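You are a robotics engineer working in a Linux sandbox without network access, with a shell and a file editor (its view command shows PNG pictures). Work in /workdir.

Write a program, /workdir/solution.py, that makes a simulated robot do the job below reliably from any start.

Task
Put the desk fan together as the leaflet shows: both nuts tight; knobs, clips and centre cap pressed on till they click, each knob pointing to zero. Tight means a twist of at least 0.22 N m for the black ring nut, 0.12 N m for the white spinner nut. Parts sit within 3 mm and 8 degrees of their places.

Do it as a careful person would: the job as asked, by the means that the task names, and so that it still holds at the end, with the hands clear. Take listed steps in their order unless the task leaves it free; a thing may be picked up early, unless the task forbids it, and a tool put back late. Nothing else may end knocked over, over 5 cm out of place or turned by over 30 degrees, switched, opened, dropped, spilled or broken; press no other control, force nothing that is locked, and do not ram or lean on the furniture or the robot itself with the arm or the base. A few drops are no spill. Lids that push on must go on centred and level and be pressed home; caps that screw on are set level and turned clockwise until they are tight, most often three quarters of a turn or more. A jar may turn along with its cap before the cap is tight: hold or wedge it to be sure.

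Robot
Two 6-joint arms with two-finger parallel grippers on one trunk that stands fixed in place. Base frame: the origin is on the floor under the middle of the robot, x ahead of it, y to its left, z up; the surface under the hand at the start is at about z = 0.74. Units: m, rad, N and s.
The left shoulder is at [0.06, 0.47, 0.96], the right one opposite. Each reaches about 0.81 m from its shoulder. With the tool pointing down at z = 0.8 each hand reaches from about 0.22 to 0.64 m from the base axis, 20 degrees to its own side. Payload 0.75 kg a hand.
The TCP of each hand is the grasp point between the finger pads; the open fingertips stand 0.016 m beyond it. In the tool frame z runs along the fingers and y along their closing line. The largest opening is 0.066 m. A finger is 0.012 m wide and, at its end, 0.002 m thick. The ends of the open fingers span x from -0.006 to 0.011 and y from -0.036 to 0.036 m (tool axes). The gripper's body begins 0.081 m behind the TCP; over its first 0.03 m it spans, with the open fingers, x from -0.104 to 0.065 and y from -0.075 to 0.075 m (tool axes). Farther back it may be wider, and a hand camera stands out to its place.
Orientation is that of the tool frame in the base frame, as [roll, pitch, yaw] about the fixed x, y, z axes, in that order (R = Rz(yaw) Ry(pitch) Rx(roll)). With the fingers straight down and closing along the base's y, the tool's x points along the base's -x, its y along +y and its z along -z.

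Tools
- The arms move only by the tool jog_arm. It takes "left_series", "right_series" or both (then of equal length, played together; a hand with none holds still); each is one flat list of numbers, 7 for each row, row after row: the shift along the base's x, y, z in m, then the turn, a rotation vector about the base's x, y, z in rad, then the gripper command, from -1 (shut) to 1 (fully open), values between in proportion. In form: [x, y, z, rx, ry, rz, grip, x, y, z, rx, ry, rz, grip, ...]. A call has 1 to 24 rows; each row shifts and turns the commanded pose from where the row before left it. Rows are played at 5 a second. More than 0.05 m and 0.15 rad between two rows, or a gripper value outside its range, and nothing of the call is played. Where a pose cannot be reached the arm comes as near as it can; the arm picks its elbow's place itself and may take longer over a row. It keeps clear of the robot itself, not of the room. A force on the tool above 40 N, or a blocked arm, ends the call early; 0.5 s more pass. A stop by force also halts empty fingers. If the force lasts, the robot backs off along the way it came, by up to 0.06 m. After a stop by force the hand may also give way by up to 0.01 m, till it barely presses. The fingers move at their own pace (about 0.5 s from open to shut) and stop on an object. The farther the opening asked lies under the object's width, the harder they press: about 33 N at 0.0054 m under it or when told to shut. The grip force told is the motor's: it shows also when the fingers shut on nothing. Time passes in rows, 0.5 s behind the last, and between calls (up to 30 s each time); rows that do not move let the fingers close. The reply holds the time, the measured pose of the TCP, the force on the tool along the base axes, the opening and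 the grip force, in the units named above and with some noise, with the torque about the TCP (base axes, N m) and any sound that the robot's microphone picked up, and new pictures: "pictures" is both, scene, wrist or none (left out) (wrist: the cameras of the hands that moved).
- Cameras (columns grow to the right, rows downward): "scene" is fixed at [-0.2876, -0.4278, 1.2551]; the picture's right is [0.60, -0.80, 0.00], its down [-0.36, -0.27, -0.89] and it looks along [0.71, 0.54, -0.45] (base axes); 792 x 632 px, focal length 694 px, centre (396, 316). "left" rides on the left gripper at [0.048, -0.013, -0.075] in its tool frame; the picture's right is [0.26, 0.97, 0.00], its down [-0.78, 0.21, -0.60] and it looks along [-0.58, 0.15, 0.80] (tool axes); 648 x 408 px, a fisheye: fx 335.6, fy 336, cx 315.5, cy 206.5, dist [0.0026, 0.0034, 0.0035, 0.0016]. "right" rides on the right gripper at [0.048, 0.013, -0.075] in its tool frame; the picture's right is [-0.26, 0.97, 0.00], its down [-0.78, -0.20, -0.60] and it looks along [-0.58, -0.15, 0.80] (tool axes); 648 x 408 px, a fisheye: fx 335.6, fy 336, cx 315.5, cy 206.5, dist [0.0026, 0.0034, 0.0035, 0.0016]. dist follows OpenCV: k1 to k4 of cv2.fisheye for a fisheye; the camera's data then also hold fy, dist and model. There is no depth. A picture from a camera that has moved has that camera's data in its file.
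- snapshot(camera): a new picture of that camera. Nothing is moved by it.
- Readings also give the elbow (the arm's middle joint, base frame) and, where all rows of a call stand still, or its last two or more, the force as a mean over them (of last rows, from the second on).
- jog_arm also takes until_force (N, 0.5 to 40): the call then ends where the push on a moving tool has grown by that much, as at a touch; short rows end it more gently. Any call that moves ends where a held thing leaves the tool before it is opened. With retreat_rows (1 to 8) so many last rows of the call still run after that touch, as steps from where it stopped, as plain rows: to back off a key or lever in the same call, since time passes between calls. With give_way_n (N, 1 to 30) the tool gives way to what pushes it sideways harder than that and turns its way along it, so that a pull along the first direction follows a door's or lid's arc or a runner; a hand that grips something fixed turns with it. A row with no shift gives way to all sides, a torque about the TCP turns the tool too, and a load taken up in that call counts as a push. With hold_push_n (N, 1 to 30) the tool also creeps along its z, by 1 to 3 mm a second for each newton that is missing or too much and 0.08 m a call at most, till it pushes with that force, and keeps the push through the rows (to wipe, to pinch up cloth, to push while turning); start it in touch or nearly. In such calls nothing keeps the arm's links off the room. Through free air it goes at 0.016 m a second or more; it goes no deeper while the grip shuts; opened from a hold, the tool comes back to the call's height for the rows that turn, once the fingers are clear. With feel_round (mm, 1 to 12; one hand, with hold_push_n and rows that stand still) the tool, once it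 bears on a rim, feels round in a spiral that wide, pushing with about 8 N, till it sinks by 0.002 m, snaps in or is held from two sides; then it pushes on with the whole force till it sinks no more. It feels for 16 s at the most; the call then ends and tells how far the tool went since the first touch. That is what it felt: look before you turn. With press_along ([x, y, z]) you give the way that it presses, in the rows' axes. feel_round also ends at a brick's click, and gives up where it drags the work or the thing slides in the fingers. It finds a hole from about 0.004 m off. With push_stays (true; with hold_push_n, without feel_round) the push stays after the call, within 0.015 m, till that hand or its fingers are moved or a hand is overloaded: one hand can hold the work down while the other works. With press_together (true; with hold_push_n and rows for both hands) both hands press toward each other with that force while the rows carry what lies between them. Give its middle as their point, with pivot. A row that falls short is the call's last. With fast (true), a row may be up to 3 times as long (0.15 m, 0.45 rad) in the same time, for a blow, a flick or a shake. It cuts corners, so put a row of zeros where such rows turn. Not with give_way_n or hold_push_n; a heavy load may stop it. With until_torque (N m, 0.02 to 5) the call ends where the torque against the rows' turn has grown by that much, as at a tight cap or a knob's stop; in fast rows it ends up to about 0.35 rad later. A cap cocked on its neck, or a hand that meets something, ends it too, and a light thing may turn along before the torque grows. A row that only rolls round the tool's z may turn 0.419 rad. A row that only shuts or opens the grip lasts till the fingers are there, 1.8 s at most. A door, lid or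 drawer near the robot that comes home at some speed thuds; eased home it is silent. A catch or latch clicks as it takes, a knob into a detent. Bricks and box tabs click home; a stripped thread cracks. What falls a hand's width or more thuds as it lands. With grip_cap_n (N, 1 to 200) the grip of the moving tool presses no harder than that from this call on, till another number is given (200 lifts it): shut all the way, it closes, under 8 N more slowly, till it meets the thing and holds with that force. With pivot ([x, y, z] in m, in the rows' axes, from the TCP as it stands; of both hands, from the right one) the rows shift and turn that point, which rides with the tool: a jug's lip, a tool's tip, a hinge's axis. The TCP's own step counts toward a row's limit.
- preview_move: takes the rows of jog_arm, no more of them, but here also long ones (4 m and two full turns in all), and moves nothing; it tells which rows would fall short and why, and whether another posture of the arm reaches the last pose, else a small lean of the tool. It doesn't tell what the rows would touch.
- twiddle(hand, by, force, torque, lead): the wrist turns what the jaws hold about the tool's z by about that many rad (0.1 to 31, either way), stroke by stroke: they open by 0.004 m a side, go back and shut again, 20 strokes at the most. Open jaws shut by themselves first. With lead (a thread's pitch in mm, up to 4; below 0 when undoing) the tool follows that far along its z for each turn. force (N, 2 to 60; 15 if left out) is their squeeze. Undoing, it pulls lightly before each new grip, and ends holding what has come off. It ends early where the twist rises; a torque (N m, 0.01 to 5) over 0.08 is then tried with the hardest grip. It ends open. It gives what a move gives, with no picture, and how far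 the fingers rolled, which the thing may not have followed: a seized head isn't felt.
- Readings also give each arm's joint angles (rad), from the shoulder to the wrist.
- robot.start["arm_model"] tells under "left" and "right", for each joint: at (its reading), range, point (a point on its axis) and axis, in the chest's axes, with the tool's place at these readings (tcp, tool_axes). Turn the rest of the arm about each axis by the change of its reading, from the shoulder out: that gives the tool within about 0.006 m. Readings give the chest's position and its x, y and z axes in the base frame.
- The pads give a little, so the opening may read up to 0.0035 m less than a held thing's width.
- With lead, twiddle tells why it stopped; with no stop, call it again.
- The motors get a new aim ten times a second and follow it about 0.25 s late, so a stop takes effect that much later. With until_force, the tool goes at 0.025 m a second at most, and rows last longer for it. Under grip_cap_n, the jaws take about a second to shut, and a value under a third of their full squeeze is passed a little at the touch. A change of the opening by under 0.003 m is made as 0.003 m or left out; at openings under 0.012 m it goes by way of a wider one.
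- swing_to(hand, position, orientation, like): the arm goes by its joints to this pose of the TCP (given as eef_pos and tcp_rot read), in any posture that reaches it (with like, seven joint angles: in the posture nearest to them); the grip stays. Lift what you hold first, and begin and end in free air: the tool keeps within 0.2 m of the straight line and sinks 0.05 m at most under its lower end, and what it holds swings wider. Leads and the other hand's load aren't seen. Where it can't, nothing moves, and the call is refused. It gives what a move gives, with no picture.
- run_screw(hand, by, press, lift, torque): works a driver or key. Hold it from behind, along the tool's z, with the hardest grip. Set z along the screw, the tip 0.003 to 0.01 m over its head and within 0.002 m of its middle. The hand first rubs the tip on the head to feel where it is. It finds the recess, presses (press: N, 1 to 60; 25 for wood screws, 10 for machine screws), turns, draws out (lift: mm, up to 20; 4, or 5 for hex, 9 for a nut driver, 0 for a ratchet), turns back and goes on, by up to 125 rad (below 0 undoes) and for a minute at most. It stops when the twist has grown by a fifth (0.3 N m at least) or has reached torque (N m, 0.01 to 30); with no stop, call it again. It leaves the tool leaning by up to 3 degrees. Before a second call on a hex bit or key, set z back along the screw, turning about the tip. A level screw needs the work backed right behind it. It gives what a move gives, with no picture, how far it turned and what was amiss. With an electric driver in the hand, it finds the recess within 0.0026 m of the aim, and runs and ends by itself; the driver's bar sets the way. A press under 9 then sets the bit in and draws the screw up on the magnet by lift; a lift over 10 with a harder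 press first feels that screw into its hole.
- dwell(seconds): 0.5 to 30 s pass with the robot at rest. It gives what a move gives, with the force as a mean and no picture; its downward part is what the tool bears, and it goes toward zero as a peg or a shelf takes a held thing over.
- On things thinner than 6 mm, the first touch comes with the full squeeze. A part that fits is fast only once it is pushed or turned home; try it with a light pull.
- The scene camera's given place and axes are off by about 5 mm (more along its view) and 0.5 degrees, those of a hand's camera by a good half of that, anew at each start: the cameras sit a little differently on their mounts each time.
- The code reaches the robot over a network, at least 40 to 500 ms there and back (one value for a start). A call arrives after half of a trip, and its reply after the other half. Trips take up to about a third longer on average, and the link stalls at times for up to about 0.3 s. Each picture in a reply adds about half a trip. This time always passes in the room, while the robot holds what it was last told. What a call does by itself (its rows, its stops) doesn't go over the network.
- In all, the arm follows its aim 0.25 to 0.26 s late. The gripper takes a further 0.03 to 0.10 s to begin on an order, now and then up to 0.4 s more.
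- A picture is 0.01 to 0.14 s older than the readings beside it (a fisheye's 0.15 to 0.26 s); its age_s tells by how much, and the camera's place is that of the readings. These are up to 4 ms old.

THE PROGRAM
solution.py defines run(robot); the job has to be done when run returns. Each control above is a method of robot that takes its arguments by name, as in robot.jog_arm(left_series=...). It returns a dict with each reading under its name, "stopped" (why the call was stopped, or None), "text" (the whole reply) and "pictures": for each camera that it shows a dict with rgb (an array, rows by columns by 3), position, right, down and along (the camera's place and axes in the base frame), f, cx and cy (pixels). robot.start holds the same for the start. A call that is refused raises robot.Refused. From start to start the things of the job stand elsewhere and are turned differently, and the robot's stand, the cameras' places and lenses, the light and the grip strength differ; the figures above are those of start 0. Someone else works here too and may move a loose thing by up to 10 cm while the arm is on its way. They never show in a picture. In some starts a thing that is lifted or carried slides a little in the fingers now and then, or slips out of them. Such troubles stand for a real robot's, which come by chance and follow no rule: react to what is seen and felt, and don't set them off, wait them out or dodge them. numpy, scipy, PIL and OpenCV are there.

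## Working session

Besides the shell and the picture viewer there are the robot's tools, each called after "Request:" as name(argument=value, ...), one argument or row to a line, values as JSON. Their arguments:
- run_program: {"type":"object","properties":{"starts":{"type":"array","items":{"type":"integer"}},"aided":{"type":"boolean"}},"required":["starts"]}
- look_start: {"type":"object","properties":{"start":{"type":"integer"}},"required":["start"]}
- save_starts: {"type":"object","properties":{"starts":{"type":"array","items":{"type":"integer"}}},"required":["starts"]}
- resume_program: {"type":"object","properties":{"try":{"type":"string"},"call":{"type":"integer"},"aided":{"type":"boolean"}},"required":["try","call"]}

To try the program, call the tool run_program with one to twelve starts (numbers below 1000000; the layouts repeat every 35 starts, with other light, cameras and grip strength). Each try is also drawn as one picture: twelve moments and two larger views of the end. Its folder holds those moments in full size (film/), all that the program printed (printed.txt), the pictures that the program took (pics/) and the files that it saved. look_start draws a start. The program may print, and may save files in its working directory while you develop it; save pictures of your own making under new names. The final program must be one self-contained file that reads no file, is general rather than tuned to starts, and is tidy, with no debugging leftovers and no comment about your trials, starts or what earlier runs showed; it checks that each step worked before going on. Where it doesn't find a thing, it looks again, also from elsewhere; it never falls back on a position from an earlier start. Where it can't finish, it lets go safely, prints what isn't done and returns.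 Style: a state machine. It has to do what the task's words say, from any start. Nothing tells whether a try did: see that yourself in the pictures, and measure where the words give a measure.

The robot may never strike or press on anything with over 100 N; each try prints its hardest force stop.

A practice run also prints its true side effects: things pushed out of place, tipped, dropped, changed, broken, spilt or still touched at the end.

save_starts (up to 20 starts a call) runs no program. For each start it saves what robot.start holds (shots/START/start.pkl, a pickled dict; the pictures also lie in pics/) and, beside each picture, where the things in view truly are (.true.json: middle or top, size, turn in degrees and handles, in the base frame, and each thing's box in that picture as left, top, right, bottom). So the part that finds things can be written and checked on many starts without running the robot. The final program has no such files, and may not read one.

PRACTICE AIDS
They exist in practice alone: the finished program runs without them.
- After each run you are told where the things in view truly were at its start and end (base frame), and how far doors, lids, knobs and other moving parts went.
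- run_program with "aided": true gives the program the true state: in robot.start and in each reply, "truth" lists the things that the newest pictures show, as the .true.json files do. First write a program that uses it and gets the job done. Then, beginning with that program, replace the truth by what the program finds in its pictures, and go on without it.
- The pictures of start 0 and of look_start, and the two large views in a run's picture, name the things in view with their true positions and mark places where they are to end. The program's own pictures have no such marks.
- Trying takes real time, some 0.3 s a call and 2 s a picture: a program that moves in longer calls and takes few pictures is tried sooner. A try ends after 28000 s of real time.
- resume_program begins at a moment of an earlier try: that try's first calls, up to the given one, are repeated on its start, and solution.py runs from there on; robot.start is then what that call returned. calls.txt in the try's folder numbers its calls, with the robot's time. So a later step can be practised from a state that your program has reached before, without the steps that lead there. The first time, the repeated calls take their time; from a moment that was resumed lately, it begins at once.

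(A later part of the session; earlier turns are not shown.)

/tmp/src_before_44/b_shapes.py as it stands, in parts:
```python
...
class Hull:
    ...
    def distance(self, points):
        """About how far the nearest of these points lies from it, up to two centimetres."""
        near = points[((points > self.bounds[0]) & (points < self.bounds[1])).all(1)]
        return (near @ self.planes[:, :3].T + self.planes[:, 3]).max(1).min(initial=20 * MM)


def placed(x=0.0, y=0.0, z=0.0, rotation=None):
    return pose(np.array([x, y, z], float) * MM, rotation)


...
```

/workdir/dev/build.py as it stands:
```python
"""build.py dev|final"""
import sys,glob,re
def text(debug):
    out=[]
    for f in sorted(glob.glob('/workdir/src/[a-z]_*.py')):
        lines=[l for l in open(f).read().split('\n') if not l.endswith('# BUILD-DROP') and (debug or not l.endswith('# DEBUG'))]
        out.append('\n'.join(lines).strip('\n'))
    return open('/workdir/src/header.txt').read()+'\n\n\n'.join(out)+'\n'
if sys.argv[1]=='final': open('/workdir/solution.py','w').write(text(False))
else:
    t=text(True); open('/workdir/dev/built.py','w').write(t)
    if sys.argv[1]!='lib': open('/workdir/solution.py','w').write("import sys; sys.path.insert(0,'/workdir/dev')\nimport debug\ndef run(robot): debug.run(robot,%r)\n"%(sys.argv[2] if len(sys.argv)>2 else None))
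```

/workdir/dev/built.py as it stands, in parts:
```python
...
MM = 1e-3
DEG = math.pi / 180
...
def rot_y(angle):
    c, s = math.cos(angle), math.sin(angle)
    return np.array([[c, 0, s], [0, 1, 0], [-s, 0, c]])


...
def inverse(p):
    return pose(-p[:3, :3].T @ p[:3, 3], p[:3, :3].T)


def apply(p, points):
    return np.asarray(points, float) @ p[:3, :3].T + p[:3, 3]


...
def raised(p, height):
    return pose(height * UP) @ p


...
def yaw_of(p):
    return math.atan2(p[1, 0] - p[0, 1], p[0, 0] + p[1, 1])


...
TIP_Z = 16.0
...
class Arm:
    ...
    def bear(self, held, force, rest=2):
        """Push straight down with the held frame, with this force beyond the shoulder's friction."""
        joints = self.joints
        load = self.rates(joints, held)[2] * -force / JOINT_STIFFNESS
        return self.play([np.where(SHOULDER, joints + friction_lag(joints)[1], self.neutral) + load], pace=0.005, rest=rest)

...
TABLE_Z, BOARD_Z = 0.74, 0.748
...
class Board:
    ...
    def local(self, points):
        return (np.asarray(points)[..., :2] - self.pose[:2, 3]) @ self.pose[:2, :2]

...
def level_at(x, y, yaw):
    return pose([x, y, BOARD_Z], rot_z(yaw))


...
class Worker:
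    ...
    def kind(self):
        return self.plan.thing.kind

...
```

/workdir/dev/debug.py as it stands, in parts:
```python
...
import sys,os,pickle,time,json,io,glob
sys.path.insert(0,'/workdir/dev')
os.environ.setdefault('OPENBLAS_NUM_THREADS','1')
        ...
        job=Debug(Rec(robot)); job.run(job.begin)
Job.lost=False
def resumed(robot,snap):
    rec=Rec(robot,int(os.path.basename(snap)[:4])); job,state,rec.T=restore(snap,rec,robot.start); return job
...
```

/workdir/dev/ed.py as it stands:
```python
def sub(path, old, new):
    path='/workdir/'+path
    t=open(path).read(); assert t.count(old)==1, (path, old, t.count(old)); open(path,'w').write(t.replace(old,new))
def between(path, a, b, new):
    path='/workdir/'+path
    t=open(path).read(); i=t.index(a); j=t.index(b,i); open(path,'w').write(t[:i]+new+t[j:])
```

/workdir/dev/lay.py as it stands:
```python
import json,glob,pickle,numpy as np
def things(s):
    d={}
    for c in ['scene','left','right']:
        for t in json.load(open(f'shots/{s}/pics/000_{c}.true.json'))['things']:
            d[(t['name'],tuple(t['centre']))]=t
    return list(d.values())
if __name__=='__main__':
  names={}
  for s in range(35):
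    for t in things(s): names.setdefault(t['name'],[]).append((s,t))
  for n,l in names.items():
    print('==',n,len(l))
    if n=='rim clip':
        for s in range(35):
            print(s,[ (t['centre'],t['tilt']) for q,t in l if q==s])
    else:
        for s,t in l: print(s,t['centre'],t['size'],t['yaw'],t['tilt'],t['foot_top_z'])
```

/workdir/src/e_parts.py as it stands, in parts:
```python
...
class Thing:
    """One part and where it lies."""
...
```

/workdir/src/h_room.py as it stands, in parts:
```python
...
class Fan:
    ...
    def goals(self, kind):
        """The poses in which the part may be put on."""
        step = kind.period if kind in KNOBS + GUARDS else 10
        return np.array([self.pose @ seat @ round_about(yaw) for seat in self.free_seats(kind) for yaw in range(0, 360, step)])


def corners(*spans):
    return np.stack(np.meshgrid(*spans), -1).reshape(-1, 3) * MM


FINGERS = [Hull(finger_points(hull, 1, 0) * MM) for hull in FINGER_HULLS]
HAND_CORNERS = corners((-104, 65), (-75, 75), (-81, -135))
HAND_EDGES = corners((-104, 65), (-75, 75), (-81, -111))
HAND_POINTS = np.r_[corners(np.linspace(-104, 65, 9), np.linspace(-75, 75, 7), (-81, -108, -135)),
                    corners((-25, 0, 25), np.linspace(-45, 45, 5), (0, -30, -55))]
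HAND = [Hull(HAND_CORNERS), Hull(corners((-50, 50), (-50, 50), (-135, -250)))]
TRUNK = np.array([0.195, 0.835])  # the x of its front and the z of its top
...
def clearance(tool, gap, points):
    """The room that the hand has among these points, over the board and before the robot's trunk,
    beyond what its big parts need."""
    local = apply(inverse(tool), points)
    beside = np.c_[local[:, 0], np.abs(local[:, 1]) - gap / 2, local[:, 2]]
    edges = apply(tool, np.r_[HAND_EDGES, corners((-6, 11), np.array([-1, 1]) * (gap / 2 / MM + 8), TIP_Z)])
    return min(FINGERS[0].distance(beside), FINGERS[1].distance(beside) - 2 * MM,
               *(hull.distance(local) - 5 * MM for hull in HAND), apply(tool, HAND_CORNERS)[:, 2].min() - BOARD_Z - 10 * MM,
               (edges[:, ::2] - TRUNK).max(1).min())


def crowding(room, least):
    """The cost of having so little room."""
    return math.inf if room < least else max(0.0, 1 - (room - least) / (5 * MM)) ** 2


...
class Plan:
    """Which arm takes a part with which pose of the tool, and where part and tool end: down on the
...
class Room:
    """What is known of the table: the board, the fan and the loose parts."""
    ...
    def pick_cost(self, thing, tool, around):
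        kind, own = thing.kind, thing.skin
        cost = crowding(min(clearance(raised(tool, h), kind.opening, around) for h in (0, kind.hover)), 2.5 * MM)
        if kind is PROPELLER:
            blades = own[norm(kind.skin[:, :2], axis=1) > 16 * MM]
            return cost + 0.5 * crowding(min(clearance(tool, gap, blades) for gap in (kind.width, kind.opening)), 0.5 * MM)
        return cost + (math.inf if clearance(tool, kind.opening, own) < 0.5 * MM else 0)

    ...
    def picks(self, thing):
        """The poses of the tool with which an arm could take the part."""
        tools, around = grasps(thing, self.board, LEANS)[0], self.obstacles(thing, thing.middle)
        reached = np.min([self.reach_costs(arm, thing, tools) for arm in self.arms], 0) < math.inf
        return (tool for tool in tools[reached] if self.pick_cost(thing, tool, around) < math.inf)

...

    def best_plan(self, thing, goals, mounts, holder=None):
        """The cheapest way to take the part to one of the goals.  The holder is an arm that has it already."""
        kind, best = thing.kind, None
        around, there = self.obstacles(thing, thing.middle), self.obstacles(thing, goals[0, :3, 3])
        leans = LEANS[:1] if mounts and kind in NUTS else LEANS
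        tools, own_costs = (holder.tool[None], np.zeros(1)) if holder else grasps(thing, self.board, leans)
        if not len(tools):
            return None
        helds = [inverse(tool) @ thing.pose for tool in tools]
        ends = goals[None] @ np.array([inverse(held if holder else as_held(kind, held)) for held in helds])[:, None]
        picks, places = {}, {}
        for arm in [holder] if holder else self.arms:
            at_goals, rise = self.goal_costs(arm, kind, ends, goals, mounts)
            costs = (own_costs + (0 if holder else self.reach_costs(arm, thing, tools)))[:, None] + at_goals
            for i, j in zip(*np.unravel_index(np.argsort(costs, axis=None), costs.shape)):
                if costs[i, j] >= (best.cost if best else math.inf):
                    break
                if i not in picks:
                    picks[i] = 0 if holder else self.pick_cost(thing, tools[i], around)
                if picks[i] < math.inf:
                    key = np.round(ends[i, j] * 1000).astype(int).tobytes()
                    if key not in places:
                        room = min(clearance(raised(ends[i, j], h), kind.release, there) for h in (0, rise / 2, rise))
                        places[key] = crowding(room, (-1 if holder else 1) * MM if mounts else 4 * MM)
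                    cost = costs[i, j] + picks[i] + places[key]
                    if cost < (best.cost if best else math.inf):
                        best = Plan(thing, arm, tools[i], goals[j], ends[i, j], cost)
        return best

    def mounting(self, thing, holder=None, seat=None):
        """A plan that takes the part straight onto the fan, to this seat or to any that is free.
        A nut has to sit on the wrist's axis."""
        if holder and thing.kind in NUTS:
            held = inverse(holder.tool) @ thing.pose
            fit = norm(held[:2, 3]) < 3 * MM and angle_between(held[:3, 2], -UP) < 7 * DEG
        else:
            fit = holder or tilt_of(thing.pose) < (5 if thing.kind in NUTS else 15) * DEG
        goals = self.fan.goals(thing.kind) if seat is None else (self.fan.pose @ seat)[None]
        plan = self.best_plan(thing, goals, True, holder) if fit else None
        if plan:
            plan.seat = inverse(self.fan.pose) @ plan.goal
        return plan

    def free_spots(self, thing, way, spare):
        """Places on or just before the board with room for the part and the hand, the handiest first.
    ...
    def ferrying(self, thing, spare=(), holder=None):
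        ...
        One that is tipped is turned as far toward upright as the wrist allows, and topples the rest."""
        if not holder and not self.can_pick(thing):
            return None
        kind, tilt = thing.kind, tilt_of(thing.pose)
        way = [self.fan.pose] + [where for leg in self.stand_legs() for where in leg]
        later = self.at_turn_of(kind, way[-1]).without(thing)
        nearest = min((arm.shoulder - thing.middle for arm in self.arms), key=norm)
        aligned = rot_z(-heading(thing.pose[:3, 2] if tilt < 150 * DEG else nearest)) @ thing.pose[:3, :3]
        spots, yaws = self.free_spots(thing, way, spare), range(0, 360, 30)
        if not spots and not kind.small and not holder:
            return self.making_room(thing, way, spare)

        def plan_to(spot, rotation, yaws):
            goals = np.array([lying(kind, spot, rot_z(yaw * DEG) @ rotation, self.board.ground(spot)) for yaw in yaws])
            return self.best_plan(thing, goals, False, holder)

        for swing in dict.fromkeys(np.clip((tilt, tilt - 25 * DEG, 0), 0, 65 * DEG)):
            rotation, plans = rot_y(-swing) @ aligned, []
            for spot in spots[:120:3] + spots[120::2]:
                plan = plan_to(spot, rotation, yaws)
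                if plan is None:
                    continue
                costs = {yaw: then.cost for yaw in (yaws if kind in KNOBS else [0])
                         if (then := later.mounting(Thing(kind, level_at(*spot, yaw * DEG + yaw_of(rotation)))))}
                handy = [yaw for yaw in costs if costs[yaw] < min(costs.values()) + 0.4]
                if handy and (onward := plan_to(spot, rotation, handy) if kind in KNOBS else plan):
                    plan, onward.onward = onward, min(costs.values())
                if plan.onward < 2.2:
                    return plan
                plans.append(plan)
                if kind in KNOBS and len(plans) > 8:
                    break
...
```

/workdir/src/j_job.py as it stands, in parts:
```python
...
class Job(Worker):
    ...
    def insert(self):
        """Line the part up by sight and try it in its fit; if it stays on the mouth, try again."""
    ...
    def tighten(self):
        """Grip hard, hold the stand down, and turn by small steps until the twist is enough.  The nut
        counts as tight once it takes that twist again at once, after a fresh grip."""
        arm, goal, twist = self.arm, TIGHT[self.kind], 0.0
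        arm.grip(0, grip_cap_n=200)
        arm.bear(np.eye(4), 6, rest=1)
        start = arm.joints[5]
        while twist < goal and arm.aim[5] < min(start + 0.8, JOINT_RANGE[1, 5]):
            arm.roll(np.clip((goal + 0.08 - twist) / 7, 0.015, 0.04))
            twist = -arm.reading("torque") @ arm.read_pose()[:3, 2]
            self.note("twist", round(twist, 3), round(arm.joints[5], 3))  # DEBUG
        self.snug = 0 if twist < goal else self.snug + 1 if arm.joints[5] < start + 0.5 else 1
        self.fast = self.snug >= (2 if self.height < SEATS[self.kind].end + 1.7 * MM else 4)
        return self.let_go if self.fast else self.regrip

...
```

```bash
cd /workdir; python - <<'E'
import sys; sys.path.insert(0,'/workdir/dev')
from ed import *
sub('src/j_job.py',"arm.bear(np.eye(4), 6, rest=1)","arm.bear(np.eye(4), 9, rest=1)")
sub('dev/debug.py',"Job.lost=False\n","Job.lost=False; Job.snug=0; Job.shunned=[]; Thing.views=[]; Room.shunned=[]\n")
E
python dev/build.py dev; cat dev/t_plan.py; cd dev; (timeout 500 python t_plan.py 0 > /tmp/p0.txt 2>&1 & timeout 500 python t_plan.py 1 > /tmp/p1.txt 2>&1; wait); cut -c1-220 /tmp/p0.txt /tmp/p1.txt
```

```text
from t_cal import *
from h_room import *
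from lay import things as truths
import os; os.chdir('/workdir')
KINDS={k.name:k for k in ORDER+(STAND,)}
def true_room(s):
    link=Link(Fake(pickle.load(open(f'shots/{s}/start.pkl','rb')))); arms=[Arm(link,h) for h in('left','right')]
    T=truths(s); b=[t for t in T if 'board' in t['name']][0]; board=Board.__new__(Board); board.pose=pose([*b['centre'][:2],BOARD_Z],rot_z((b['yaw']+90)*DEG)); things=[]
    for k,(n,c) in NM.items():
        for t in T:
            if t['name']==n:
                R=rot_z(board.outward(np.array(t['centre'])))@rot_y(t['tilt']*DEG)@rot_z(t['yaw']*DEG-board.outward(np.array(t['centre'])))
                things.append(Thing(KINDS[k],pose(np.array(t['centre'])-R@np.array(c)*MM,R)))
    stand=[t for t in things if t.kind is STAND][0]; things.remove(stand)
    return Room(arms,board,Fan(stand.pose),things)
def desc(p):
    if p is None: return 'NONE'
    T=p.grasp; return f"{p.thing.kind.name[:3]} {p.arm.name[0]}{math.asin(np.clip(T[2,0],-1,1))/-DEG:.0f}/{p.cost:.1f}"+('' if p.mounts else str((*(int(x) for x in p.goal[-1][:2,3]*1e3),round(yaw_of(p.goal[-1])/DEG))).replace(' ','') if p.thing.kind is STAND else '>'+str(tuple(int(x) for x in p.goal[:2,3]*1e3)).replace(' ',''))
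if __name__=='__main__':
  for s in (range(int(sys.argv[1]),35,2) if len(sys.argv)<3 else map(int,sys.argv[2:])):
    room=true_room(s); t0=time.time(); out=[]
    if len(room.things)<13: out.append(f'only {len(room.things)}')
    for i in range(26):
        if len(room.fan.parts)==13: break
        if not any(t.kind is room.fan.due for t in room.things): room.fan.parts.append(Thing(room.fan.due,room.fan.free_seats(room.fan.due)[0])); continue
        p=room.next_plan()
        if p is None: out.append('NONE '+room.fan.due.name); break
        if not p.mounts or p.cost>2.2: out.append(desc(p))
        if p.thing.kind is STAND: room.fan.pose=p.goal[-1]
        elif p.mounts: room.things.remove(p.thing); room.fan.parts.append(Thing(p.thing.kind,inverse(room.fan.pose)@p.goal))
        else:
            g=p.goal; t=tilt_of(g); R=turn_between(g[:3,2],UP if t<45*DEG else unit(g[:3,2]*[1,1,0]) if t<135*DEG else -UP)@g[:3,:3]
            p.thing.pose=lying(p.thing.kind,Thing(p.thing.kind,g).middle[:2],R,room.board.ground(g[:3,3]))
    else: out.append('LOOP')
    print(s,', '.join(out),round(time.time()-t0),flush=True)
0 spe r-0/0.1>(400,-223), tim r-0/0.0>(352,-175), cli l-0/0.0>(424,184), sta l20/0.3(355,0,94), sta r-0/0.1(355,0,-90), spi l-0/0.1>(496,400), cli r-20/0.6>(400,-175) 19
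2 spa l-0/0.0>(376,136), tim l-0/0.0>(448,112), cli l-0/0.0>(304,136), cli r-0/0.0>(376,-271), sta r-0/0.0(355,-150,-90), sta r-0/0.0(355,0,-90) 14
4 cli r10/0.2>(304,-151), cli r10/0.2>(424,-151), cli r-0/0.0>(376,-151), cen l10/0.2>(328,184), sta l10/0.1(355,15,-18), sta l-0/0.0(355,15,-100), spe l-0/1.3>(472,112), cli r40/1.6>(544,16) 33
6 tim r-0/0.0>(400,-175), sta r20/0.3(355,-15,-91), sta r-0/0.0(355,-15,-80), spi l-30/0.9>(400,160), cli r30/2.3 11
8 pro l-0/0.2>(328,304), cli r-0/0.0>(376,-151), cen r20/0.3>(544,-175), sta l-0/0.0(355,150,-90), sta l-0/0.0(355,0,-90), spe r-0/0.3>(424,-175), tim l30/0.8>(568,184), rin l-0/0.2>(496,424), cli r40/1.4>(568,-7) 31
10 tim l-0/0.1>(424,136), spi r-0/0.1>(328,-175), cli r10/0.1>(424,-199), cen r-0/0.0>(376,-151), sta r30/0.5(355,0,-105), sta r-0/0.0(355,0,-90), rin l-0/0.1>(520,304), cli r-10/2.6, cli r40/1.7>(544,16) 96
12 tim l-0/0.0>(304,232), cli r20/0.4>(424,-247), cli l10/0.2>(304,136), sta l20/0.3(355,0,23), sta r-0/0.0(355,0,-90), cli r40/1.7>(544,16) 27
14 sta r-0/0.0(358,-15,-99), sta r-0/0.0(358,-15,-80), spa l-0/0.0>(328,280), spi l-0/0.0>(424,184), whi l-0/0.0>(496,304), spe l48/3.0>(544,136), cli r30/1.6>(544,-7) 25
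16 sta l-0/0.0(355,0,-83), tim r20/1.2>(496,-55), rin l-10/0.9>(544,400), cli r40/1.6>(520,-7), cen r-0/0.0>(328,-175) 34
18 tim r-0/0.0>(400,-151), sta r30/0.5(355,14,34), sta l-0/0.1(355,14,-100), spe r-0/0.0>(304,-247), cli r30/2.0>(520,16), cli r40/1.8>(544,16) 125
20 spe r-0/0.0>(376,-199), cli r-0/0.1>(400,-151), cen r-0/0.0>(424,-223), sta r40/0.8(361,-15,-63), sta r-0/0.0(361,-15,-80), spa l10/0.2>(328,136), cli r40/1.9>(544,16) 47
22 cli r-0/0.1>(376,-151), cli l-0/0.0>(304,160), cli l-0/0.0>(400,160), sta l30/0.5(355,0,115), sta l-0/0.1(355,0,-90), spe l-0/0.2>(448,400), tim r-0/0.0>(400,-223), rin l-0/0.1>(496,400) 18
24 sta l20/0.3(355,0,-90), spe r40/2.5>(496,-79), spi l-0/0.1>(496,400), cli r48/2.0>(376,-151) 15
1 spe l-0/0.0>(352,160), cli r-0/0.0>(304,-127), cli r-0/0.0>(328,-151), sta r20/0.3(355,0,61), sta r-0/0.1(355,0,-90), spi l40/1.7>(328,160), cli r48/2.5>(592,16) 30
3 spi l-0/0.0>(352,136), sta r30/0.4(504,-15,-89), sta r30/0.5(355,0,-89), tim r30/2.2>(568,-79), rin l-0/0.1>(496,304), spi l-10/0.4>(376,160), cli r-30/1.7>(544,-7) 56
5 tim r30/0.7>(400,-199), spi l-0/0.0>(424,256), cli l-0/0.1>(376,256), sta l10/0.1(355,145,-90), sta l-0/0.0(355,0,-90), cli r-0/0.1>(304,-175), rin l-0/0.1>(496,496), cli r40/2.1>(520,16) 34
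7 sta r10/0.1(355,-15,-77), spe l-0/0.2>(352,304), tim l-0/0.1>(448,88), spa r30/0.7>(520,-55), cli r20/2.6 36
9 spe r20/0.5>(376,-151), spi l-0/0.0>(472,304), cli r10/0.2>(376,-247), sta r40/0.9(355,0,-108), sta r-0/0.0(355,0,-90), tim r-0/0.1>(376,-151), rin l-20/0.9>(568,256), cli r48/2.2>(520,16), cli r40/1.9>(520,16) 95
11 tim l-0/0.0>(424,232), sta l30/0.5(355,86,-110), sta l-0/0.0(355,0,-110), sta r-0/0.0(355,0,-90), cli r40/1.8>(520,16), cli r48/2.0>(568,16) 76
13 spe l-0/0.0>(328,160), tim l-0/0.0>(400,160), sta l20/0.3(355,15,-90), rin l30/1.6>(520,160), spi l40/1.1>(473,258), cli r40/1.5>(544,16), cli r48/2.0>(568,40) 78
15 cli r-0/0.1>(376,-151), sta l10/0.1(355,-15,-81), tim r-0/0.0>(400,-295), spi l-0/0.0>(328,160), cli r40/1.7>(520,-7) 38
```

```bash
cd /workdir/dev; timeout 400 python -m cProfile -s tottime t_plan.py 0 18 2>&1 | head -30 | cut -c1-160
```

```text
18 tim r-0/0.0>(400,-151), sta r30/0.5(355,14,34), sta l-0/0.1(355,14,-100), spe r-0/0.0>(304,-247), cli r30/2.0>(520,16), cli r40/1.8>(544,16) 140
         56871233 function calls (56606370 primitive calls) in 140.534 seconds

   Ordered by: internal time

   ncalls  tottime  percall  cumtime  percall filename:lineno(function)
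  2835010   50.051    0.000   50.051    0.000 {method 'reduce' of 'numpy.ufunc' objects}
   747492   36.095    0.000   85.572    0.000 b_shapes.py:179(distance)
   747583    8.437    0.000    8.584    0.000 a_geometry.py:78(apply)
   393428    5.093    0.000    6.717    0.000 _index_tricks_impl.py:344(__getitem__)
     3284    3.285    0.001    5.241    0.002 f_arm.py:49(joint_angles)
   186873    2.787    0.000  113.892    0.001 h_room.py:106(clearance)
   562831    2.403    0.000    3.539    0.000 _stride_tricks_impl.py:340(_broadcast_to)
      356    2.169    0.006  138.558    0.389 h_room.py:277(best_plan)
     3282    1.751    0.001    1.773    0.001 f_arm.py:61(wrist_droop)
     7314    1.500    0.000    1.622    0.000 f_arm.py:27(turns_about)
   424001    1.369    0.000    2.688    0.000 a_geometry.py:74(inverse)
   114484    1.228    0.000    4.093    0.000 numeric.py:1556(cross)
   187611    1.196    0.000    6.590    0.000 _function_base_impl.py:5134(meshgrid)
   700124    1.109    0.000    1.526    0.000 _twodim_base_impl.py:176(eye)
   693532    1.070    0.000    1.671    0.000 numeric.py:1420(normalize_axis_tuple)
   190895    0.974    0.000    1.123    0.000 shape_base.py:380(stack)
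   147742    0.829    0.000    1.403    0.000 a_geometry.py:92(raised)
   114660    0.803    0.000    8.039    0.000 h_room.py:130(as_held)
  3394662    0.799    0.000    0.799    0.000 {built-in method numpy.array}
   699558    0.760    0.000    2.284    0.000 a_geometry.py:66(pose)
   350173    0.722    0.000    1.461    0.000 _linalg.py:2623(norm)
   346766    0.699    0.000    2.681    0.000 numeric.py:1482(moveaxis)
   187609    0.632    0.000    8.491    0.000 h_room.py:89(corners)
   187611    0.558    0.000    4.488    0.000 _stride_tricks_impl.py:481(broadcast_arrays)
```

```bash
cd /workdir; cat > /tmp/e3.py <<'E'
import sys; sys.path.insert(0,'/workdir/dev')
from ed import *
between('src/b_shapes.py',"        near = points[((points > self.bounds[0])","def placed(",'''        for axis in (2, 1, 0):
            points = points[(points[:, axis] > self.bounds[0][axis]) & (points[:, axis] < self.bounds[1][axis])]
        return (self.planes[:, :3] @ points.T + self.planes[:, 3:]).max(0).min(initial=20 * MM)


''')
R='src/h_room.py'
between(R,"    local = apply(inverse(tool), points)\n    beside","def crowding(",'''    local = apply(inverse(tool), points)
    beside = local.copy()
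    beside[:, 1] = np.abs(local[:, 1]) - gap / 2
    edges = apply(tool, HAND_EDGES + TIP_SIDES * gap / 2)
    return min(FINGERS[0].distance(beside), FINGERS[1].distance(beside) - 2 * MM,
               *(hull.distance(local) - 5 * MM for hull in HAND), apply(tool, HAND_CORNERS)[:, 2].min() - BOARD_Z - 10 * MM,
               (edges[:, ::2] - TRUNK).max(1).min())


''')
sub(R,"HAND_EDGES = corners((-104, 65), (-75, 75), (-81, -111))\n","HAND_EDGES = np.r_[corners((-104, 65), (-75, 75), (-81, -111)), corners((-6, 11), (-8, 8), TIP_Z)]\nTIP_SIDES = np.sign(HAND_EDGES) * (HAND_EDGES[:, 2:] > 0) * [0, 1, 0]\n")
between(R,"                if i not in picks:","        return best\n",'''                key = np.round(ends[i, j] * 1000).astype(int).tobytes()
                if key not in places and picks.get(i, 0) < math.inf:
                    room = min(clearance(raised(ends[i, j], h), kind.release, there) for h in (0, rise / 2, rise))
                    places[key] = crowding(room, (-1 if holder else 1) * MM if mounts else 4 * MM)
                if i not in picks and places[key] < math.inf:
                    picks[i] = 0 if holder else self.pick_cost(thing, tools[i], around)
                cost = costs[i, j] + picks.get(i, 0) + places.get(key, 0)
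                if cost < (best.cost if best else math.inf):
                    best = Plan(thing, arm, tools[i], goals[j], ends[i, j], cost)
''')
sub(R,"        picks, places = {}, {}\n","        picks, places = {}, {} if places is None else places\n")
sub(R,'''    def best_plan(self, thing, goals, mounts, holder=None):
        """The cheapest way to take the part to one of the goals.  The holder is an arm that has it already."""''','''    def best_plan(self, thing, goals, mounts, holder=None, places=None):
        """The cheapest way to take the part to one of the goals.  The holder is an arm that has it already.
        `places` keeps the costs of crowding at the goals for further searches in the same room."""''')
sub(R,"    def mounting(self, thing, holder=None, seat=None):","    def mounting(self, thing, holder=None, seat=None, places=None):")
sub(R,"self.best_plan(thing, goals, True, holder) if fit","self.best_plan(thing, goals, True, holder, places) if fit")
sub(R,"        spots, yaws = self.free_spots(thing, way, spare), range(0, 360, 30)\n","        spots, yaws, places = self.free_spots(thing, way, spare), range(0, 360, 30), {}\n")
sub(R,"later.mounting(Thing(kind, level_at(*spot, yaw * DEG + yaw_of(rotation)))))}","later.mounting(Thing(kind, level_at(*spot, yaw * DEG + upright)), places=places))}")
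sub(R,"            rotation, plans = rot_y(-swing) @ aligned, []\n","            rotation, plans = rot_y(-swing) @ aligned, []\n            upright = yaw_of(rotation) if kind.period else 0.0\n")
E
python /tmp/e3.py; python dev/build.py dev; cd dev; timeout 400 python -m cProfile -s tottime t_plan.py 0 18 10 2>&1 | head -14 | cut -c1-200
```

```text
18 tim r-0/0.0>(400,-151), sta r30/0.5(355,14,34), sta l-0/0.1(355,14,-100), spe r-0/0.0>(304,-247), cli r30/2.0>(520,16), cli r40/1.8>(544,16) 43
10 tim l-0/0.1>(424,136), spi r-0/0.1>(328,-175), cli r10/0.1>(424,-199), cen r-0/0.0>(376,-151), sta r30/0.5(355,0,-105), sta r-0/0.0(355,0,-90), rin l-0/0.1>(520,304), cli r-10/2.6, cli r40/1.7>(544
         49573590 function calls (49389570 primitive calls) in 79.360 seconds

   Ordered by: internal time

   ncalls  tottime  percall  cumtime  percall filename:lineno(function)
   491484   22.184    0.000   23.845    0.000 b_shapes.py:179(distance)
   687879    6.133    0.000    6.250    0.000 a_geometry.py:78(apply)
     6256    5.933    0.001    9.469    0.002 f_arm.py:49(joint_angles)
  1430045    4.166    0.000    4.166    0.000 {method 'reduce' of 'numpy.ufunc' objects}
      678    4.070    0.006   76.434    0.113 h_room.py:279(best_plan)
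     6252    3.177    0.001    3.219    0.001 f_arm.py:61(wrist_droop)
    13942    2.694    0.000    2.936    0.000 f_arm.py:27(turns_about)
```

Request:
run_program(
  starts=[100,101,102,103,104,105,106,107],
  aided=true,
)

```text
start 100: the program ran to its end; ended at 3284 s after 1107 calls; force stops 1, the hardest at 40 N; side effects: none; picture: runs/045_start100/film.png
truly, at the start (base frame, m): desk fan stand middle [0.49, 0.027, 0.82], turned 101.0 degrees; small white guard middle [0.54, 0.257, 0.772], turned -91.0 degrees; hub spacer middle [0.595, 0.156, 0.752], turned 19.0 degrees; small orange propeller middle [0.364, 0.294, 0.758], turned -81.0 degrees; small teal guard middle [0.553, -0.244, 0.77], turned 174.0 degrees; black speed knob middle [0.375, 0.026, 0.756], turned -61.0 degrees; red timer knob middle [0.342, -0.248, 0.756], turned 69.0 degrees; black ring nut middle [0.293, 0.449, 0.751], turned 86.0 degrees; white spinner nut middle [0.402, 0.415, 0.755], turned -46.0 degrees; rim clip middle [0.296, -0.176, 0.754], turned -75.0 degrees; rim clip middle [0.653, -0.09, 0.746], turned 150.0 degrees; rim clip middle [0.355, -0.31, 0.754], turned 23.0 degrees; rim clip middle [0.535, -0.116, 0.754], turned 154.0 degrees; centre cap middle [0.319, -0.12, 0.755], turned -7.0 degrees; grey work board middle [0.455, 0.053, 0.744], turned -91.0 degrees
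truly, at the end (base frame, m): desk fan stand middle [0.35, 0.015, 0.82], turned -75.0 degrees; small white guard middle [0.371, 0.02, 0.86], turned -75.0 degrees; small orange propeller middle [0.37, 0.026, 0.872], turned 106.0 degrees; small teal guard middle [0.289, -0.14, 0.771], turned -129.0 degrees; black speed knob middle [0.299, 0.034, 0.777], turned -77.0 degrees; red timer knob middle [0.316, -0.028, 0.777], turned -76.0 degrees; black ring nut middle [0.371, 0.02, 0.846], turned -28.0 degrees; rim clip middle [0.329, -0.053, 0.883], turned -99.0 degrees; rim clip middle [0.316, -0.145, 0.754], turned 137.0 degrees; rim clip middle [0.304, -0.088, 0.754], turned 78.0 degrees; rim clip middle [0.413, 0.093, 0.883], turned 86.0 degrees; centre cap middle [0.308, -0.115, 0.755], turned -12.0 degrees; purple plug middle [0.543, 0.541, 0.746], turned 90.0 degrees
Setback in step 'approach': the timer knob is not where it was
Setback in step 'inspect': the clip is not in its place
Setback in step 'seat': the clip does not go down
Setback in step 'take': the hand does not get down to the clip
Setback in step 'approach': the clip is not where it was
Setback in step 'choose': there is no way to get the clip to its place
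Setback in step 'take': stopped in row 4 (left hand): the force on the tool passed its limit at 40 N (the read
Setback in step 'approach': the clip is not where it was
Setback in step 'approach': the clip is not where it was
Setback in step 'approach': the clip is not where it was
Setback in step 'approach': the clip is not where it was
Setback in step 'approach': the clip is not where it was
Not done: clip, clip, centre cap

start 101: the program ran to its end; ended at 1799 s after 804 calls; force stops 2, the hardest at 43 N; side effects: purple lead a was pushed out of place; picture: runs/045_start101/film.png
truly, at the start (base frame, m): desk fan stand middle [0.535, -0.01, 0.82], turned -7.0 degrees; small white guard middle [0.52, 0.162, 0.772], turned -90.0 degrees; hub spacer middle [0.329, 0.297, 0.752], turned -20.0 degrees; small orange propeller middle [0.348, 0.171, 0.758], turned -90.0 degrees; small teal guard middle [0.558, -0.203, 0.77], turned 84.0 degrees; black speed knob middle [0.433, -0.064, 0.756], turned 176.0 degrees; red timer knob middle [0.296, -0.021, 0.756], turned -173.0 degrees; black ring nut middle [0.561, 0.343, 0.753], turned 128.0 degrees; white spinner nut middle [0.273, 0.075, 0.755], turned 7.0 degrees; rim clip middle [0.37, -0.181, 0.754], turned -27.0 degrees; rim clip middle [0.412, -0.27, 0.754], turned 164.0 degrees; rim clip middle [0.427, -0.423, 0.754], turned -15.0 degrees; rim clip middle [0.418, -0.134, 0.754], turned -10.0 degrees; centre cap middle [0.484, -0.331, 0.755], turned -179.0 degrees; grey work board middle [0.44, -0.043, 0.744], turned -90.0 degrees
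truly, at the end (base frame, m): desk fan stand middle [0.342, -0.002, 0.82], turned -75.0 degrees; small white guard middle [0.362, 0.004, 0.86], turned -75.0 degrees; hub spacer middle [0.363, 0.003, 0.857], turned -32.0 degrees; small orange propeller middle [0.358, 0.001, 0.872], turned -156.0 degrees; small teal guard middle [0.363, -0.005, 0.894], turned 136.0 degrees; black speed knob middle [0.291, 0.017, 0.777], turned -77.0 degrees; red timer knob middle [0.308, -0.045, 0.777], turned -70.0 degrees; black ring nut middle [0.363, 0.004, 0.846], turned -121.0 degrees; white spinner nut middle [0.363, 0.004, 0.89], turned -23.0 degrees; rim clip middle [0.339, -0.078, 0.754], turned 2.0 degrees; rim clip middle [0.359, -0.101, 0.754], turned -142.0 degrees; rim clip middle [0.427, -0.423, 0.754], turned -15.0 degrees; rim clip middle [0.418, -0.134, 0.754], turned -10.0 degrees; centre cap middle [0.484, -0.331, 0.755], turned -179.0 degrees; red plug middle [0.543, 0.483, 0.746], turned 90.0 degrees; purple plug middle [0.37, 0.076, 0.889], turned 22.0 degrees
Setback in step 'approach': the spacer is not where it was
Setback in step 'inspect': the clip is not in its place
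Setback in step 'tap': stopped in row 3 (right hand): the force on the tool passed its limit at 43 N (the read
Setback in step 'tap': stopped in row 5 (right hand): the force on the tool passed its limit at 41 N (the read
Setback in step 'take': the clip does not show between the fingers
Setback in step 'insert': the clip does not show between the fingers
Setback in step 'insert': the clip does not show between the fingers
Setback in step 'insert': the clip does not show between the fingers
Setback in step 'offer': the clip does not show between the fingers
Setback in step 'insert': the clip does not show between the fingers
Not done: clip, clip, clip, clip, centre cap

start 102: the program ran to its end; ended at 1661 s after 747 calls; force stops 0; side effects: none; picture: runs/045_start102/film.png
truly, at the start (base frame, m): desk fan stand middle [0.561, 0.091, 0.82], turned -99.0 degrees; small white guard middle [0.537, 0.26, 0.772], turned -90.0 degrees; hub spacer middle [0.4, 0.462, 0.747], turned -3.0 degrees; small orange propeller middle [0.366, 0.271, 0.758], turned -90.0 degrees; small teal guard middle [0.534, -0.15, 0.77], turned -90.0 degrees; black speed knob middle [0.549, -0.04, 0.756], turned -3.0 degrees; red timer knob middle [0.367, -0.29, 0.756], turned 98.0 degrees; black ring nut middle [0.611, 0.422, 0.753], turned -42.0 degrees; white spinner nut middle [0.486, 0.445, 0.755], turned 169.0 degrees; rim clip middle [0.286, 0.174, 0.754], turned -32.0 degrees; rim clip middle [0.44, 0.123, 0.754], turned 105.0 degrees; rim clip middle [0.586, -0.267, 0.754], turned -138.0 degrees; rim clip middle [0.426, -0.213, 0.754], turned -67.0 degrees; centre cap middle [0.304, -0.301, 0.755], turned 78.0 degrees; grey work board middle [0.456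, 0.056, 0.744], turned -90.0 degrees
truly, at the end (base frame, m): desk fan stand middle [0.352, 0.033, 0.82], turned -89.0 degrees; small white guard middle [0.374, 0.033, 0.86], turned -89.0 degrees; small orange propeller middle [0.374, 0.028, 0.872], turned -90.0 degrees; small teal guard middle [0.374, 0.034, 0.894], turned -89.0 degrees; black speed knob middle [0.308, 0.064, 0.777], turned -89.0 degrees; red timer knob middle [0.308, 0.0, 0.777], turned -89.0 degrees; black ring nut middle [0.374, 0.033, 0.846], turned 0.0 degrees; white spinner nut middle [0.374, 0.033, 0.89], turned -82.0 degrees; rim clip middle [0.433, 0.093, 0.883], turned 99.0 degrees; rim clip middle [0.314, 0.091, 0.883], turned -36.0 degrees; rim clip middle [0.315, -0.027, 0.883], turned -109.0 degrees; rim clip middle [0.434, -0.026, 0.883], turned -84.0 degrees; centre cap middle [0.374, 0.034, 0.912], turned 27.0 degrees; purple plug middle [0.543, 0.541, 0.746], turned 90.0 degrees; red plug middle [0.543, 0.583, 0.746], turned 90.0 degrees; white plug middle [0.543, 0.625, 0.746], turned 90.0 degrees
Setback in step 'approach': the spinner nut is not where it was
The fan is put together.

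start 103: the program ran to its end; ended at 2190 s after 896 calls; force stops 0; side effects: none; picture: runs/045_start103/film.png
truly, at the start (base frame, m): desk fan stand middle [0.54, 0.182, 0.82], turned -90.0 degrees; small white guard middle [0.613, 0.334, 0.772], turned 178.0 degrees; hub spacer middle [0.667, 0.537, 0.752], turned 168.0 degrees; small orange propeller middle [0.37, 0.441, 0.758], turned 48.0 degrees; small teal guard middle [0.586, -0.024, 0.77], turned -90.0 degrees; black speed knob middle [0.497, 0.436, 0.756], turned 175.0 degrees; red timer knob middle [0.349, -0.066, 0.756], turned 56.0 degrees; black ring nut middle [0.607, 0.535, 0.753], turned -92.0 degrees; white spinner nut middle [0.434, 0.177, 0.755], turned -34.0 degrees; rim clip middle [0.41, -0.178, 0.754], turned -163.0 degrees; rim clip middle [0.396, 0.221, 0.754], turned -75.0 degrees; rim clip middle [0.635, -0.172, 0.754], turned 166.0 degrees; rim clip middle [0.49, 0.09, 0.754], turned 34.0 degrees; centre cap middle [0.325, 0.042, 0.753], turned -110.0 degrees; grey work board middle [0.507, 0.182, 0.744], turned -90.0 degrees; purple plug middle [0.593, 0.641, 0.746], turned 90.0 degrees
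truly, at the end (base frame, m): desk fan stand middle [0.38, 0.059, 0.82], turned -106.0 degrees; small white guard middle [0.401, 0.052, 0.86], turned 165.0 degrees; small orange propeller middle [0.407, 0.05, 0.872], turned -27.0 degrees; small teal guard middle [0.402, 0.052, 0.894], turned -105.0 degrees; black speed knob middle [0.347, 0.101, 0.777], turned -102.0 degrees; red timer knob middle [0.329, 0.04, 0.777], turned -105.0 degrees; black ring nut middle [0.402, 0.053, 0.846], turned 4.0 degrees; rim clip middle [0.359, 0.125, 0.883], turned -93.0 degrees; centre cap middle [0.447, -0.1, 0.755], turned -74.0 degrees; grey work board middle [0.507, 0.182, 0.744], turned -90.0 degrees
Setback in step 'seat': the ring nut does not go down
Setback in step 'choose': there is no way to get the clip to its place
Setback in step 'choose': there is no way to get the clip to its place
Setback in step 'choose': there is no way to get the clip to its place
Setback in step 'choose': there is no way to get the clip to its place
Setback in step 'approach': the clip is not where it was
Setback in step 'choose': there is no way to get the clip to its place
Setback in step 'choose': there is no way to get the clip to its place
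Setback in step 'choose': there is no way to get the clip to its place
Setback in step 'choose': there is no way to get the clip to its place
Not done: clip, centre cap

start 104: the program ran to its end; ended at 1670 s after 734 calls; force stops 1, the hardest at 45 N; side effects: none; picture: runs/045_start104/film.png
truly, at the start (base frame, m): desk fan stand middle [0.469, 0.156, 0.82], turned -80.0 degrees; small white guard middle [0.544, 0.324, 0.772], turned -90.0 degrees; hub spacer middle [0.602, 0.175, 0.752], turned 151.0 degrees; small orange propeller middle [0.424, 0.5, 0.758], turned 12.0 degrees; small teal guard middle [0.545, -0.086, 0.77], turned -90.0 degrees; black speed knob middle [0.307, 0.139, 0.756], turned 9.0 degrees; red timer knob middle [0.506, -0.194, 0.756], turned -88.0 degrees; black ring nut middle [0.594, 0.452, 0.753], turned -86.0 degrees; white spinner nut middle [0.339, 0.468, 0.755], turned 62.0 degrees; rim clip middle [0.471, 0.019, 0.754], turned -102.0 degrees; rim clip middle [0.341, 0.183, 0.754], turned -99.0 degrees; rim clip middle [0.308, -0.112, 0.754], turned 141.0 degrees; rim clip middle [0.35, -0.114, 0.754], turned -162.0 degrees; centre cap middle [0.368, -0.052, 0.755], turned 43.0 degrees; grey work board middle [0.465, 0.119, 0.744], turned -90.0 degrees
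truly, at the end (base frame, m): desk fan stand middle [0.352, 0.002, 0.82], turned -73.0 degrees; small white guard middle [0.373, 0.008, 0.86], turned -161.0 degrees; hub spacer middle [0.373, 0.008, 0.857], turned 121.0 degrees; small orange propeller middle [0.377, 0.005, 0.872], turned -33.0 degrees; small teal guard middle [0.326, 0.135, 0.77], turned 111.0 degrees; black speed knob middle [0.3, 0.02, 0.777], turned -74.0 degrees; red timer knob middle [0.319, -0.041, 0.777], turned -76.0 degrees; black ring nut middle [0.373, 0.008, 0.846], turned -4.0 degrees; white spinner nut middle [0.373, 0.008, 0.89], turned 136.0 degrees; rim clip middle [0.358, -0.091, 0.754], turned -72.0 degrees; rim clip middle [0.308, -0.113, 0.754], turned 141.0 degrees; rim clip middle [0.353, -0.112, 0.754], turned -161.0 degrees; centre cap middle [0.394, -0.197, 0.755], turned 40.0 degrees; purple plug middle [0.543, 0.591, 0.746], turned 90.0 degrees; red plug middle [0.543, 0.633, 0.746], turned 90.0 degrees
Setback in step 'inspect': the clip is not in its place
Setback in step 'tap': stopped in row 4 (left hand): the force on the tool passed its limit at 45 N (the readi
Setback in step 'tap': the clip does not click
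Setback in step 'offer': the fan does not show where it should stand
Setback in step 'offer': the fan does not show where it should stand
Setback in step 'offer': the fan does not show where it should stand
Setback in step 'offer': the fan does not show where it should stand
Setback in step 'offer': the fan does not show where it should stand
Setback in step 'offer': the fan does not show where it should stand
Not done: clip, clip, clip, clip, centre cap

start 105: the program ran to its end; ended at 2237 s after 712 calls; force stops 0; side effects: none; picture: runs/045_start105/film.png
truly, at the start (base frame, m): desk fan stand middle [0.559, 0.093, 0.82], turned 94.0 degrees; small white guard middle [0.564, 0.269, 0.772], turned -80.0 degrees; hub spacer middle [0.264, 0.308, 0.744], turned -96.0 degrees; small orange propeller middle [0.308, 0.215, 0.758], turned -14.0 degrees; small teal guard middle [0.52, -0.14, 0.77], turned 37.0 degrees; black speed knob middle [0.271, -0.014, 0.754], turned -34.0 degrees; red timer knob middle [0.363, -0.078, 0.756], turned 149.0 degrees; black ring nut middle [0.572, 0.431, 0.753], turned -153.0 degrees; white spinner nut middle [0.384, 0.447, 0.753], turned -122.0 degrees; rim clip middle [0.35, 0.116, 0.754], turned 167.0 degrees; rim clip middle [0.353, -0.12, 0.754], turned -46.0 degrees; rim clip middle [0.315, -0.217, 0.754], turned -144.0 degrees; rim clip middle [0.34, -0.278, 0.754], turned 25.0 degrees; centre cap middle [0.524, -0.286, 0.755], turned 4.0 degrees; grey work board middle [0.452, 0.05, 0.744], turned -90.0 degrees; purple plug middle [0.543, 0.541, 0.746], turned 90.0 degrees
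truly, at the end (base frame, m): desk fan stand middle [0.344, 0.01, 0.82], turned -87.0 degrees; small white guard middle [0.366, 0.011, 0.86], turned -87.0 degrees; small orange propeller middle [0.368, 0.016, 0.872], turned 68.0 degrees; small teal guard middle [0.52, -0.14, 0.77], turned 37.0 degrees; black speed knob middle [0.298, 0.04, 0.777], turned -85.0 degrees; red timer knob middle [0.302, -0.024, 0.777], turned -88.0 degrees; black ring nut middle [0.366, 0.011, 0.846], turned -48.0 degrees; white spinner nut middle [0.384, 0.447, 0.752], turned -122.0 degrees; rim clip middle [0.425, 0.184, 0.754], turned 160.0 degrees; rim clip middle [0.353, -0.12, 0.754], turned -47.0 degrees; rim clip middle [0.315, -0.217, 0.754], turned -144.0 degrees; rim clip middle [0.34, -0.278, 0.754], turned 25.0 degrees; centre cap middle [0.524, -0.286, 0.755], turned 4.0 degrees; purple plug middle [0.543, 0.541, 0.746], turned 90.0 degrees; red plug middle [0.543, 0.583, 0.746], turned 90.0 degrees; white plug middle [0.543, 0.625, 0.746], turned 90.0 degrees
Setback in step 'survey': not all parts are in sight
Setback in step 'survey': not all parts are in sight
Setback in step 'inspect': the propeller is not in its place
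Setback in step 'approach': the propeller is not where it was
Setback in step 'choose': there is no way to get the propeller to its place
Setback in step 'choose': there is no way to get the propeller to its place
Setback in step 'choose': there is no way to get the propeller to its place
Setback in step 'choose': there is no way to get the propeller to its place
Setback in step 'choose': there is no way to get the propeller to its place
Setback in step 'choose': there is no way to get the propeller to its place
Setback in step 'choose': there is no way to get the propeller to its place
Not done: propeller, spinner nut, teal guard, clip, clip, clip, clip, centre cap

start 106: the program ran to its end; ended at 1998 s after 888 calls; force stops 9, the hardest at 64 N; side effects: none; picture: runs/045_start106/film.png
truly, at the start (base frame, m): desk fan stand middle [0.497, -0.029, 0.82], turned 61.0 degrees; small white guard middle [0.522, 0.167, 0.772], turned -90.0 degrees; hub spacer middle [0.441, 0.34, 0.752], turned -15.0 degrees; small orange propeller middle [0.302, 0.303, 0.758], turned -20.0 degrees; small teal guard middle [0.379, -0.248, 0.77], turned -84.0 degrees; black speed knob middle [0.362, 0.074, 0.756], turned -136.0 degrees; red timer knob middle [0.361, -0.408, 0.756], turned 28.0 degrees; black ring nut middle [0.568, 0.351, 0.753], turned -14.0 degrees; white spinner nut middle [0.27, 0.1, 0.755], turned -123.0 degrees; rim clip middle [0.64, -0.081, 0.746], turned 147.0 degrees; rim clip middle [0.309, -0.039, 0.754], turned -32.0 degrees; rim clip middle [0.343, -0.119, 0.754], turned 71.0 degrees; rim clip middle [0.591, -0.177, 0.754], turned 172.0 degrees; centre cap middle [0.569, -0.402, 0.755], turned 7.0 degrees; grey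 work board middle [0.444, -0.038, 0.744], turned -90.0 degrees
truly, at the end (base frame, m): desk fan stand middle [0.335, 0.02, 0.82], turned -81.0 degrees; small white guard middle [0.356, 0.024, 0.86], turned -81.0 degrees; small orange propeller middle [0.356, 0.018, 0.872], turned -92.0 degrees; small teal guard middle [0.356, 0.025, 0.894], turned -81.0 degrees; black speed knob middle [0.287, 0.045, 0.777], turned -80.0 degrees; red timer knob middle [0.297, -0.018, 0.777], turned -82.0 degrees; black ring nut middle [0.357, 0.024, 0.846], turned 98.0 degrees; white spinner nut middle [0.357, 0.024, 0.89], turned -169.0 degrees; rim clip middle [0.288, 0.073, 0.883], turned -121.0 degrees; rim clip middle [0.406, 0.092, 0.883], turned -168.0 degrees; rim clip middle [0.307, -0.044, 0.883], turned 88.0 degrees; rim clip middle [0.424, -0.025, 0.883], turned -64.0 degrees; centre cap middle [0.575, -0.403, 0.755], turned -2.0 degrees; purple plug middle [0.543, 0.441, 0.746], turned 90.0 degrees; red plug middle [0.543, 0.483, 0.746], turned 90.0 degrees; white plug middle [0.543, 0.525, 0.746], turned 90.0 degrees
Setback in step 'insert': the clip does not show between the fingers
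Setback in step 'insert': stopped in row 9 (right hand): the force on the tool passed its limit at 43 N (the r
Setback in step 'insert': the clip does not show between the fingers
Setback in step 'approach': the clip is not where it was
Setback in step 'offer': the fan does not show where it should stand
Setback in step 'insert': stopped in row 20 (right hand): the force on the tool passed its limit at 43 N (the 
Setback in step 'put_down': stopped in row 15 (right hand): the force on the tool passed its limit at 49 N (th
Setback in step 'put_down': stopped in row 7 (right hand): the force on the tool passed its limit at 56 N (the
Setback in step 'put_down': stopped in row 7 (right hand): the force on the tool passed its limit at 64 N (the
Setback in step 'put_down': stopped in row 7 (right hand): the force on the tool passed its limit at 61 N (the
Setback in step 'put_down': stopped in row 7 (right hand): the force on the tool passed its limit at 50 N (the
Setback in step 'put_down': stopped in row 7 (right hand): the force on the tool passed its limit at 58 N (the
Setback in step 'put_down': stopped in row 7 (right hand): the force on the tool passed its limit at 56 N (the
Not done: centre cap

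start 107: the program ran to its end; ended at 2698 s after 966 calls; force stops 0; side effects: df clip on the floor; picture: runs/045_start107/film.png
truly, at the start (base frame, m): desk fan stand middle [0.485, -0.15, 0.82], turned -90.0 degrees; small white guard middle [0.547, 0.026, 0.772], turned 72.0 degrees; hub spacer middle [0.278, 0.049, 0.752], turned 96.0 degrees; small orange propeller middle [0.62, 0.248, 0.757], turned 107.0 degrees; small teal guard middle [0.56, -0.32, 0.77], turned 89.0 degrees; black speed knob middle [0.305, -0.277, 0.756], turned 155.0 degrees; red timer knob middle [0.379, 0.038, 0.756], turned -97.0 degrees; black ring nut middle [0.31, 0.199, 0.753], turned -66.0 degrees; white spinner nut middle [0.436, 0.176, 0.755], turned 178.0 degrees; rim clip middle [0.279, -0.015, 0.754], turned -60.0 degrees; rim clip middle [0.313, -0.55, 0.746], turned 7.0 degrees; rim clip middle [0.459, -0.295, 0.754], turned -133.0 degrees; rim clip middle [0.292, -0.17, 0.754], turned -173.0 degrees; centre cap middle [0.288, -0.367, 0.755], turned -128.0 degrees; grey work board middle [0.452, -0.15, 0.744], turned -90.0 degrees; leaflet middle [0.766, -0.187, 0.873], turned -87.0 degrees
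truly, at the end (base frame, m): desk fan stand middle [0.34, 0.011, 0.82], turned -74.0 degrees; small white guard middle [0.361, 0.018, 0.86], turned 16.0 degrees; hub spacer middle [0.361, 0.017, 0.857], turned -135.0 degrees; small orange propeller middle [0.359, 0.023, 0.872], turned 105.0 degrees; small teal guard middle [0.428, -0.139, 0.77], turned 12.0 degrees; black speed knob middle [0.289, 0.03, 0.777], turned -75.0 degrees; red timer knob middle [0.306, -0.031, 0.777], turned -73.0 degrees; black ring nut middle [0.361, 0.018, 0.846], turned 85.0 degrees; white spinner nut middle [0.361, 0.018, 0.89], turned -49.0 degrees; rim clip middle [0.402, 0.091, 0.883], turned -14.0 degrees; rim clip middle [0.308, -0.135, 0.754], turned 101.0 degrees; rim clip middle [0.32, -0.056, 0.883], turned 168.0 degrees; centre cap middle [0.288, -0.367, 0.755], turned -128.0 degrees; white plug middle [0.543, 0.425, 0.746], turned 90.0 degrees; red plug middle [0.543, 0.383, 0.746], turned 90.0 degrees; purple plug middle [0.543, 0.341, 0.746], turned 90.0 degrees
Setback in step 'approach': the speed knob is not where it was
Setback in step 'inspect': the clip is not in its place
Setback in step 'inspect': the clip is not in its place
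Setback in step 'approach': the clip is not where it was
Setback in step 'choose': there is no way to get the clip to its place
Setback in step 'choose': there is no way to get the clip to its place
Setback in step 'approach': the clip is not where it was
Setback in step 'choose': there is no way to get the clip to its place
Setback in step 'choose': there is no way to get the clip to its place
Setback in step 'approach': the clip is not where it was
Setback in step 'choose': there is no way to get the clip to its place
Not done: clip, clip, centre cap
```

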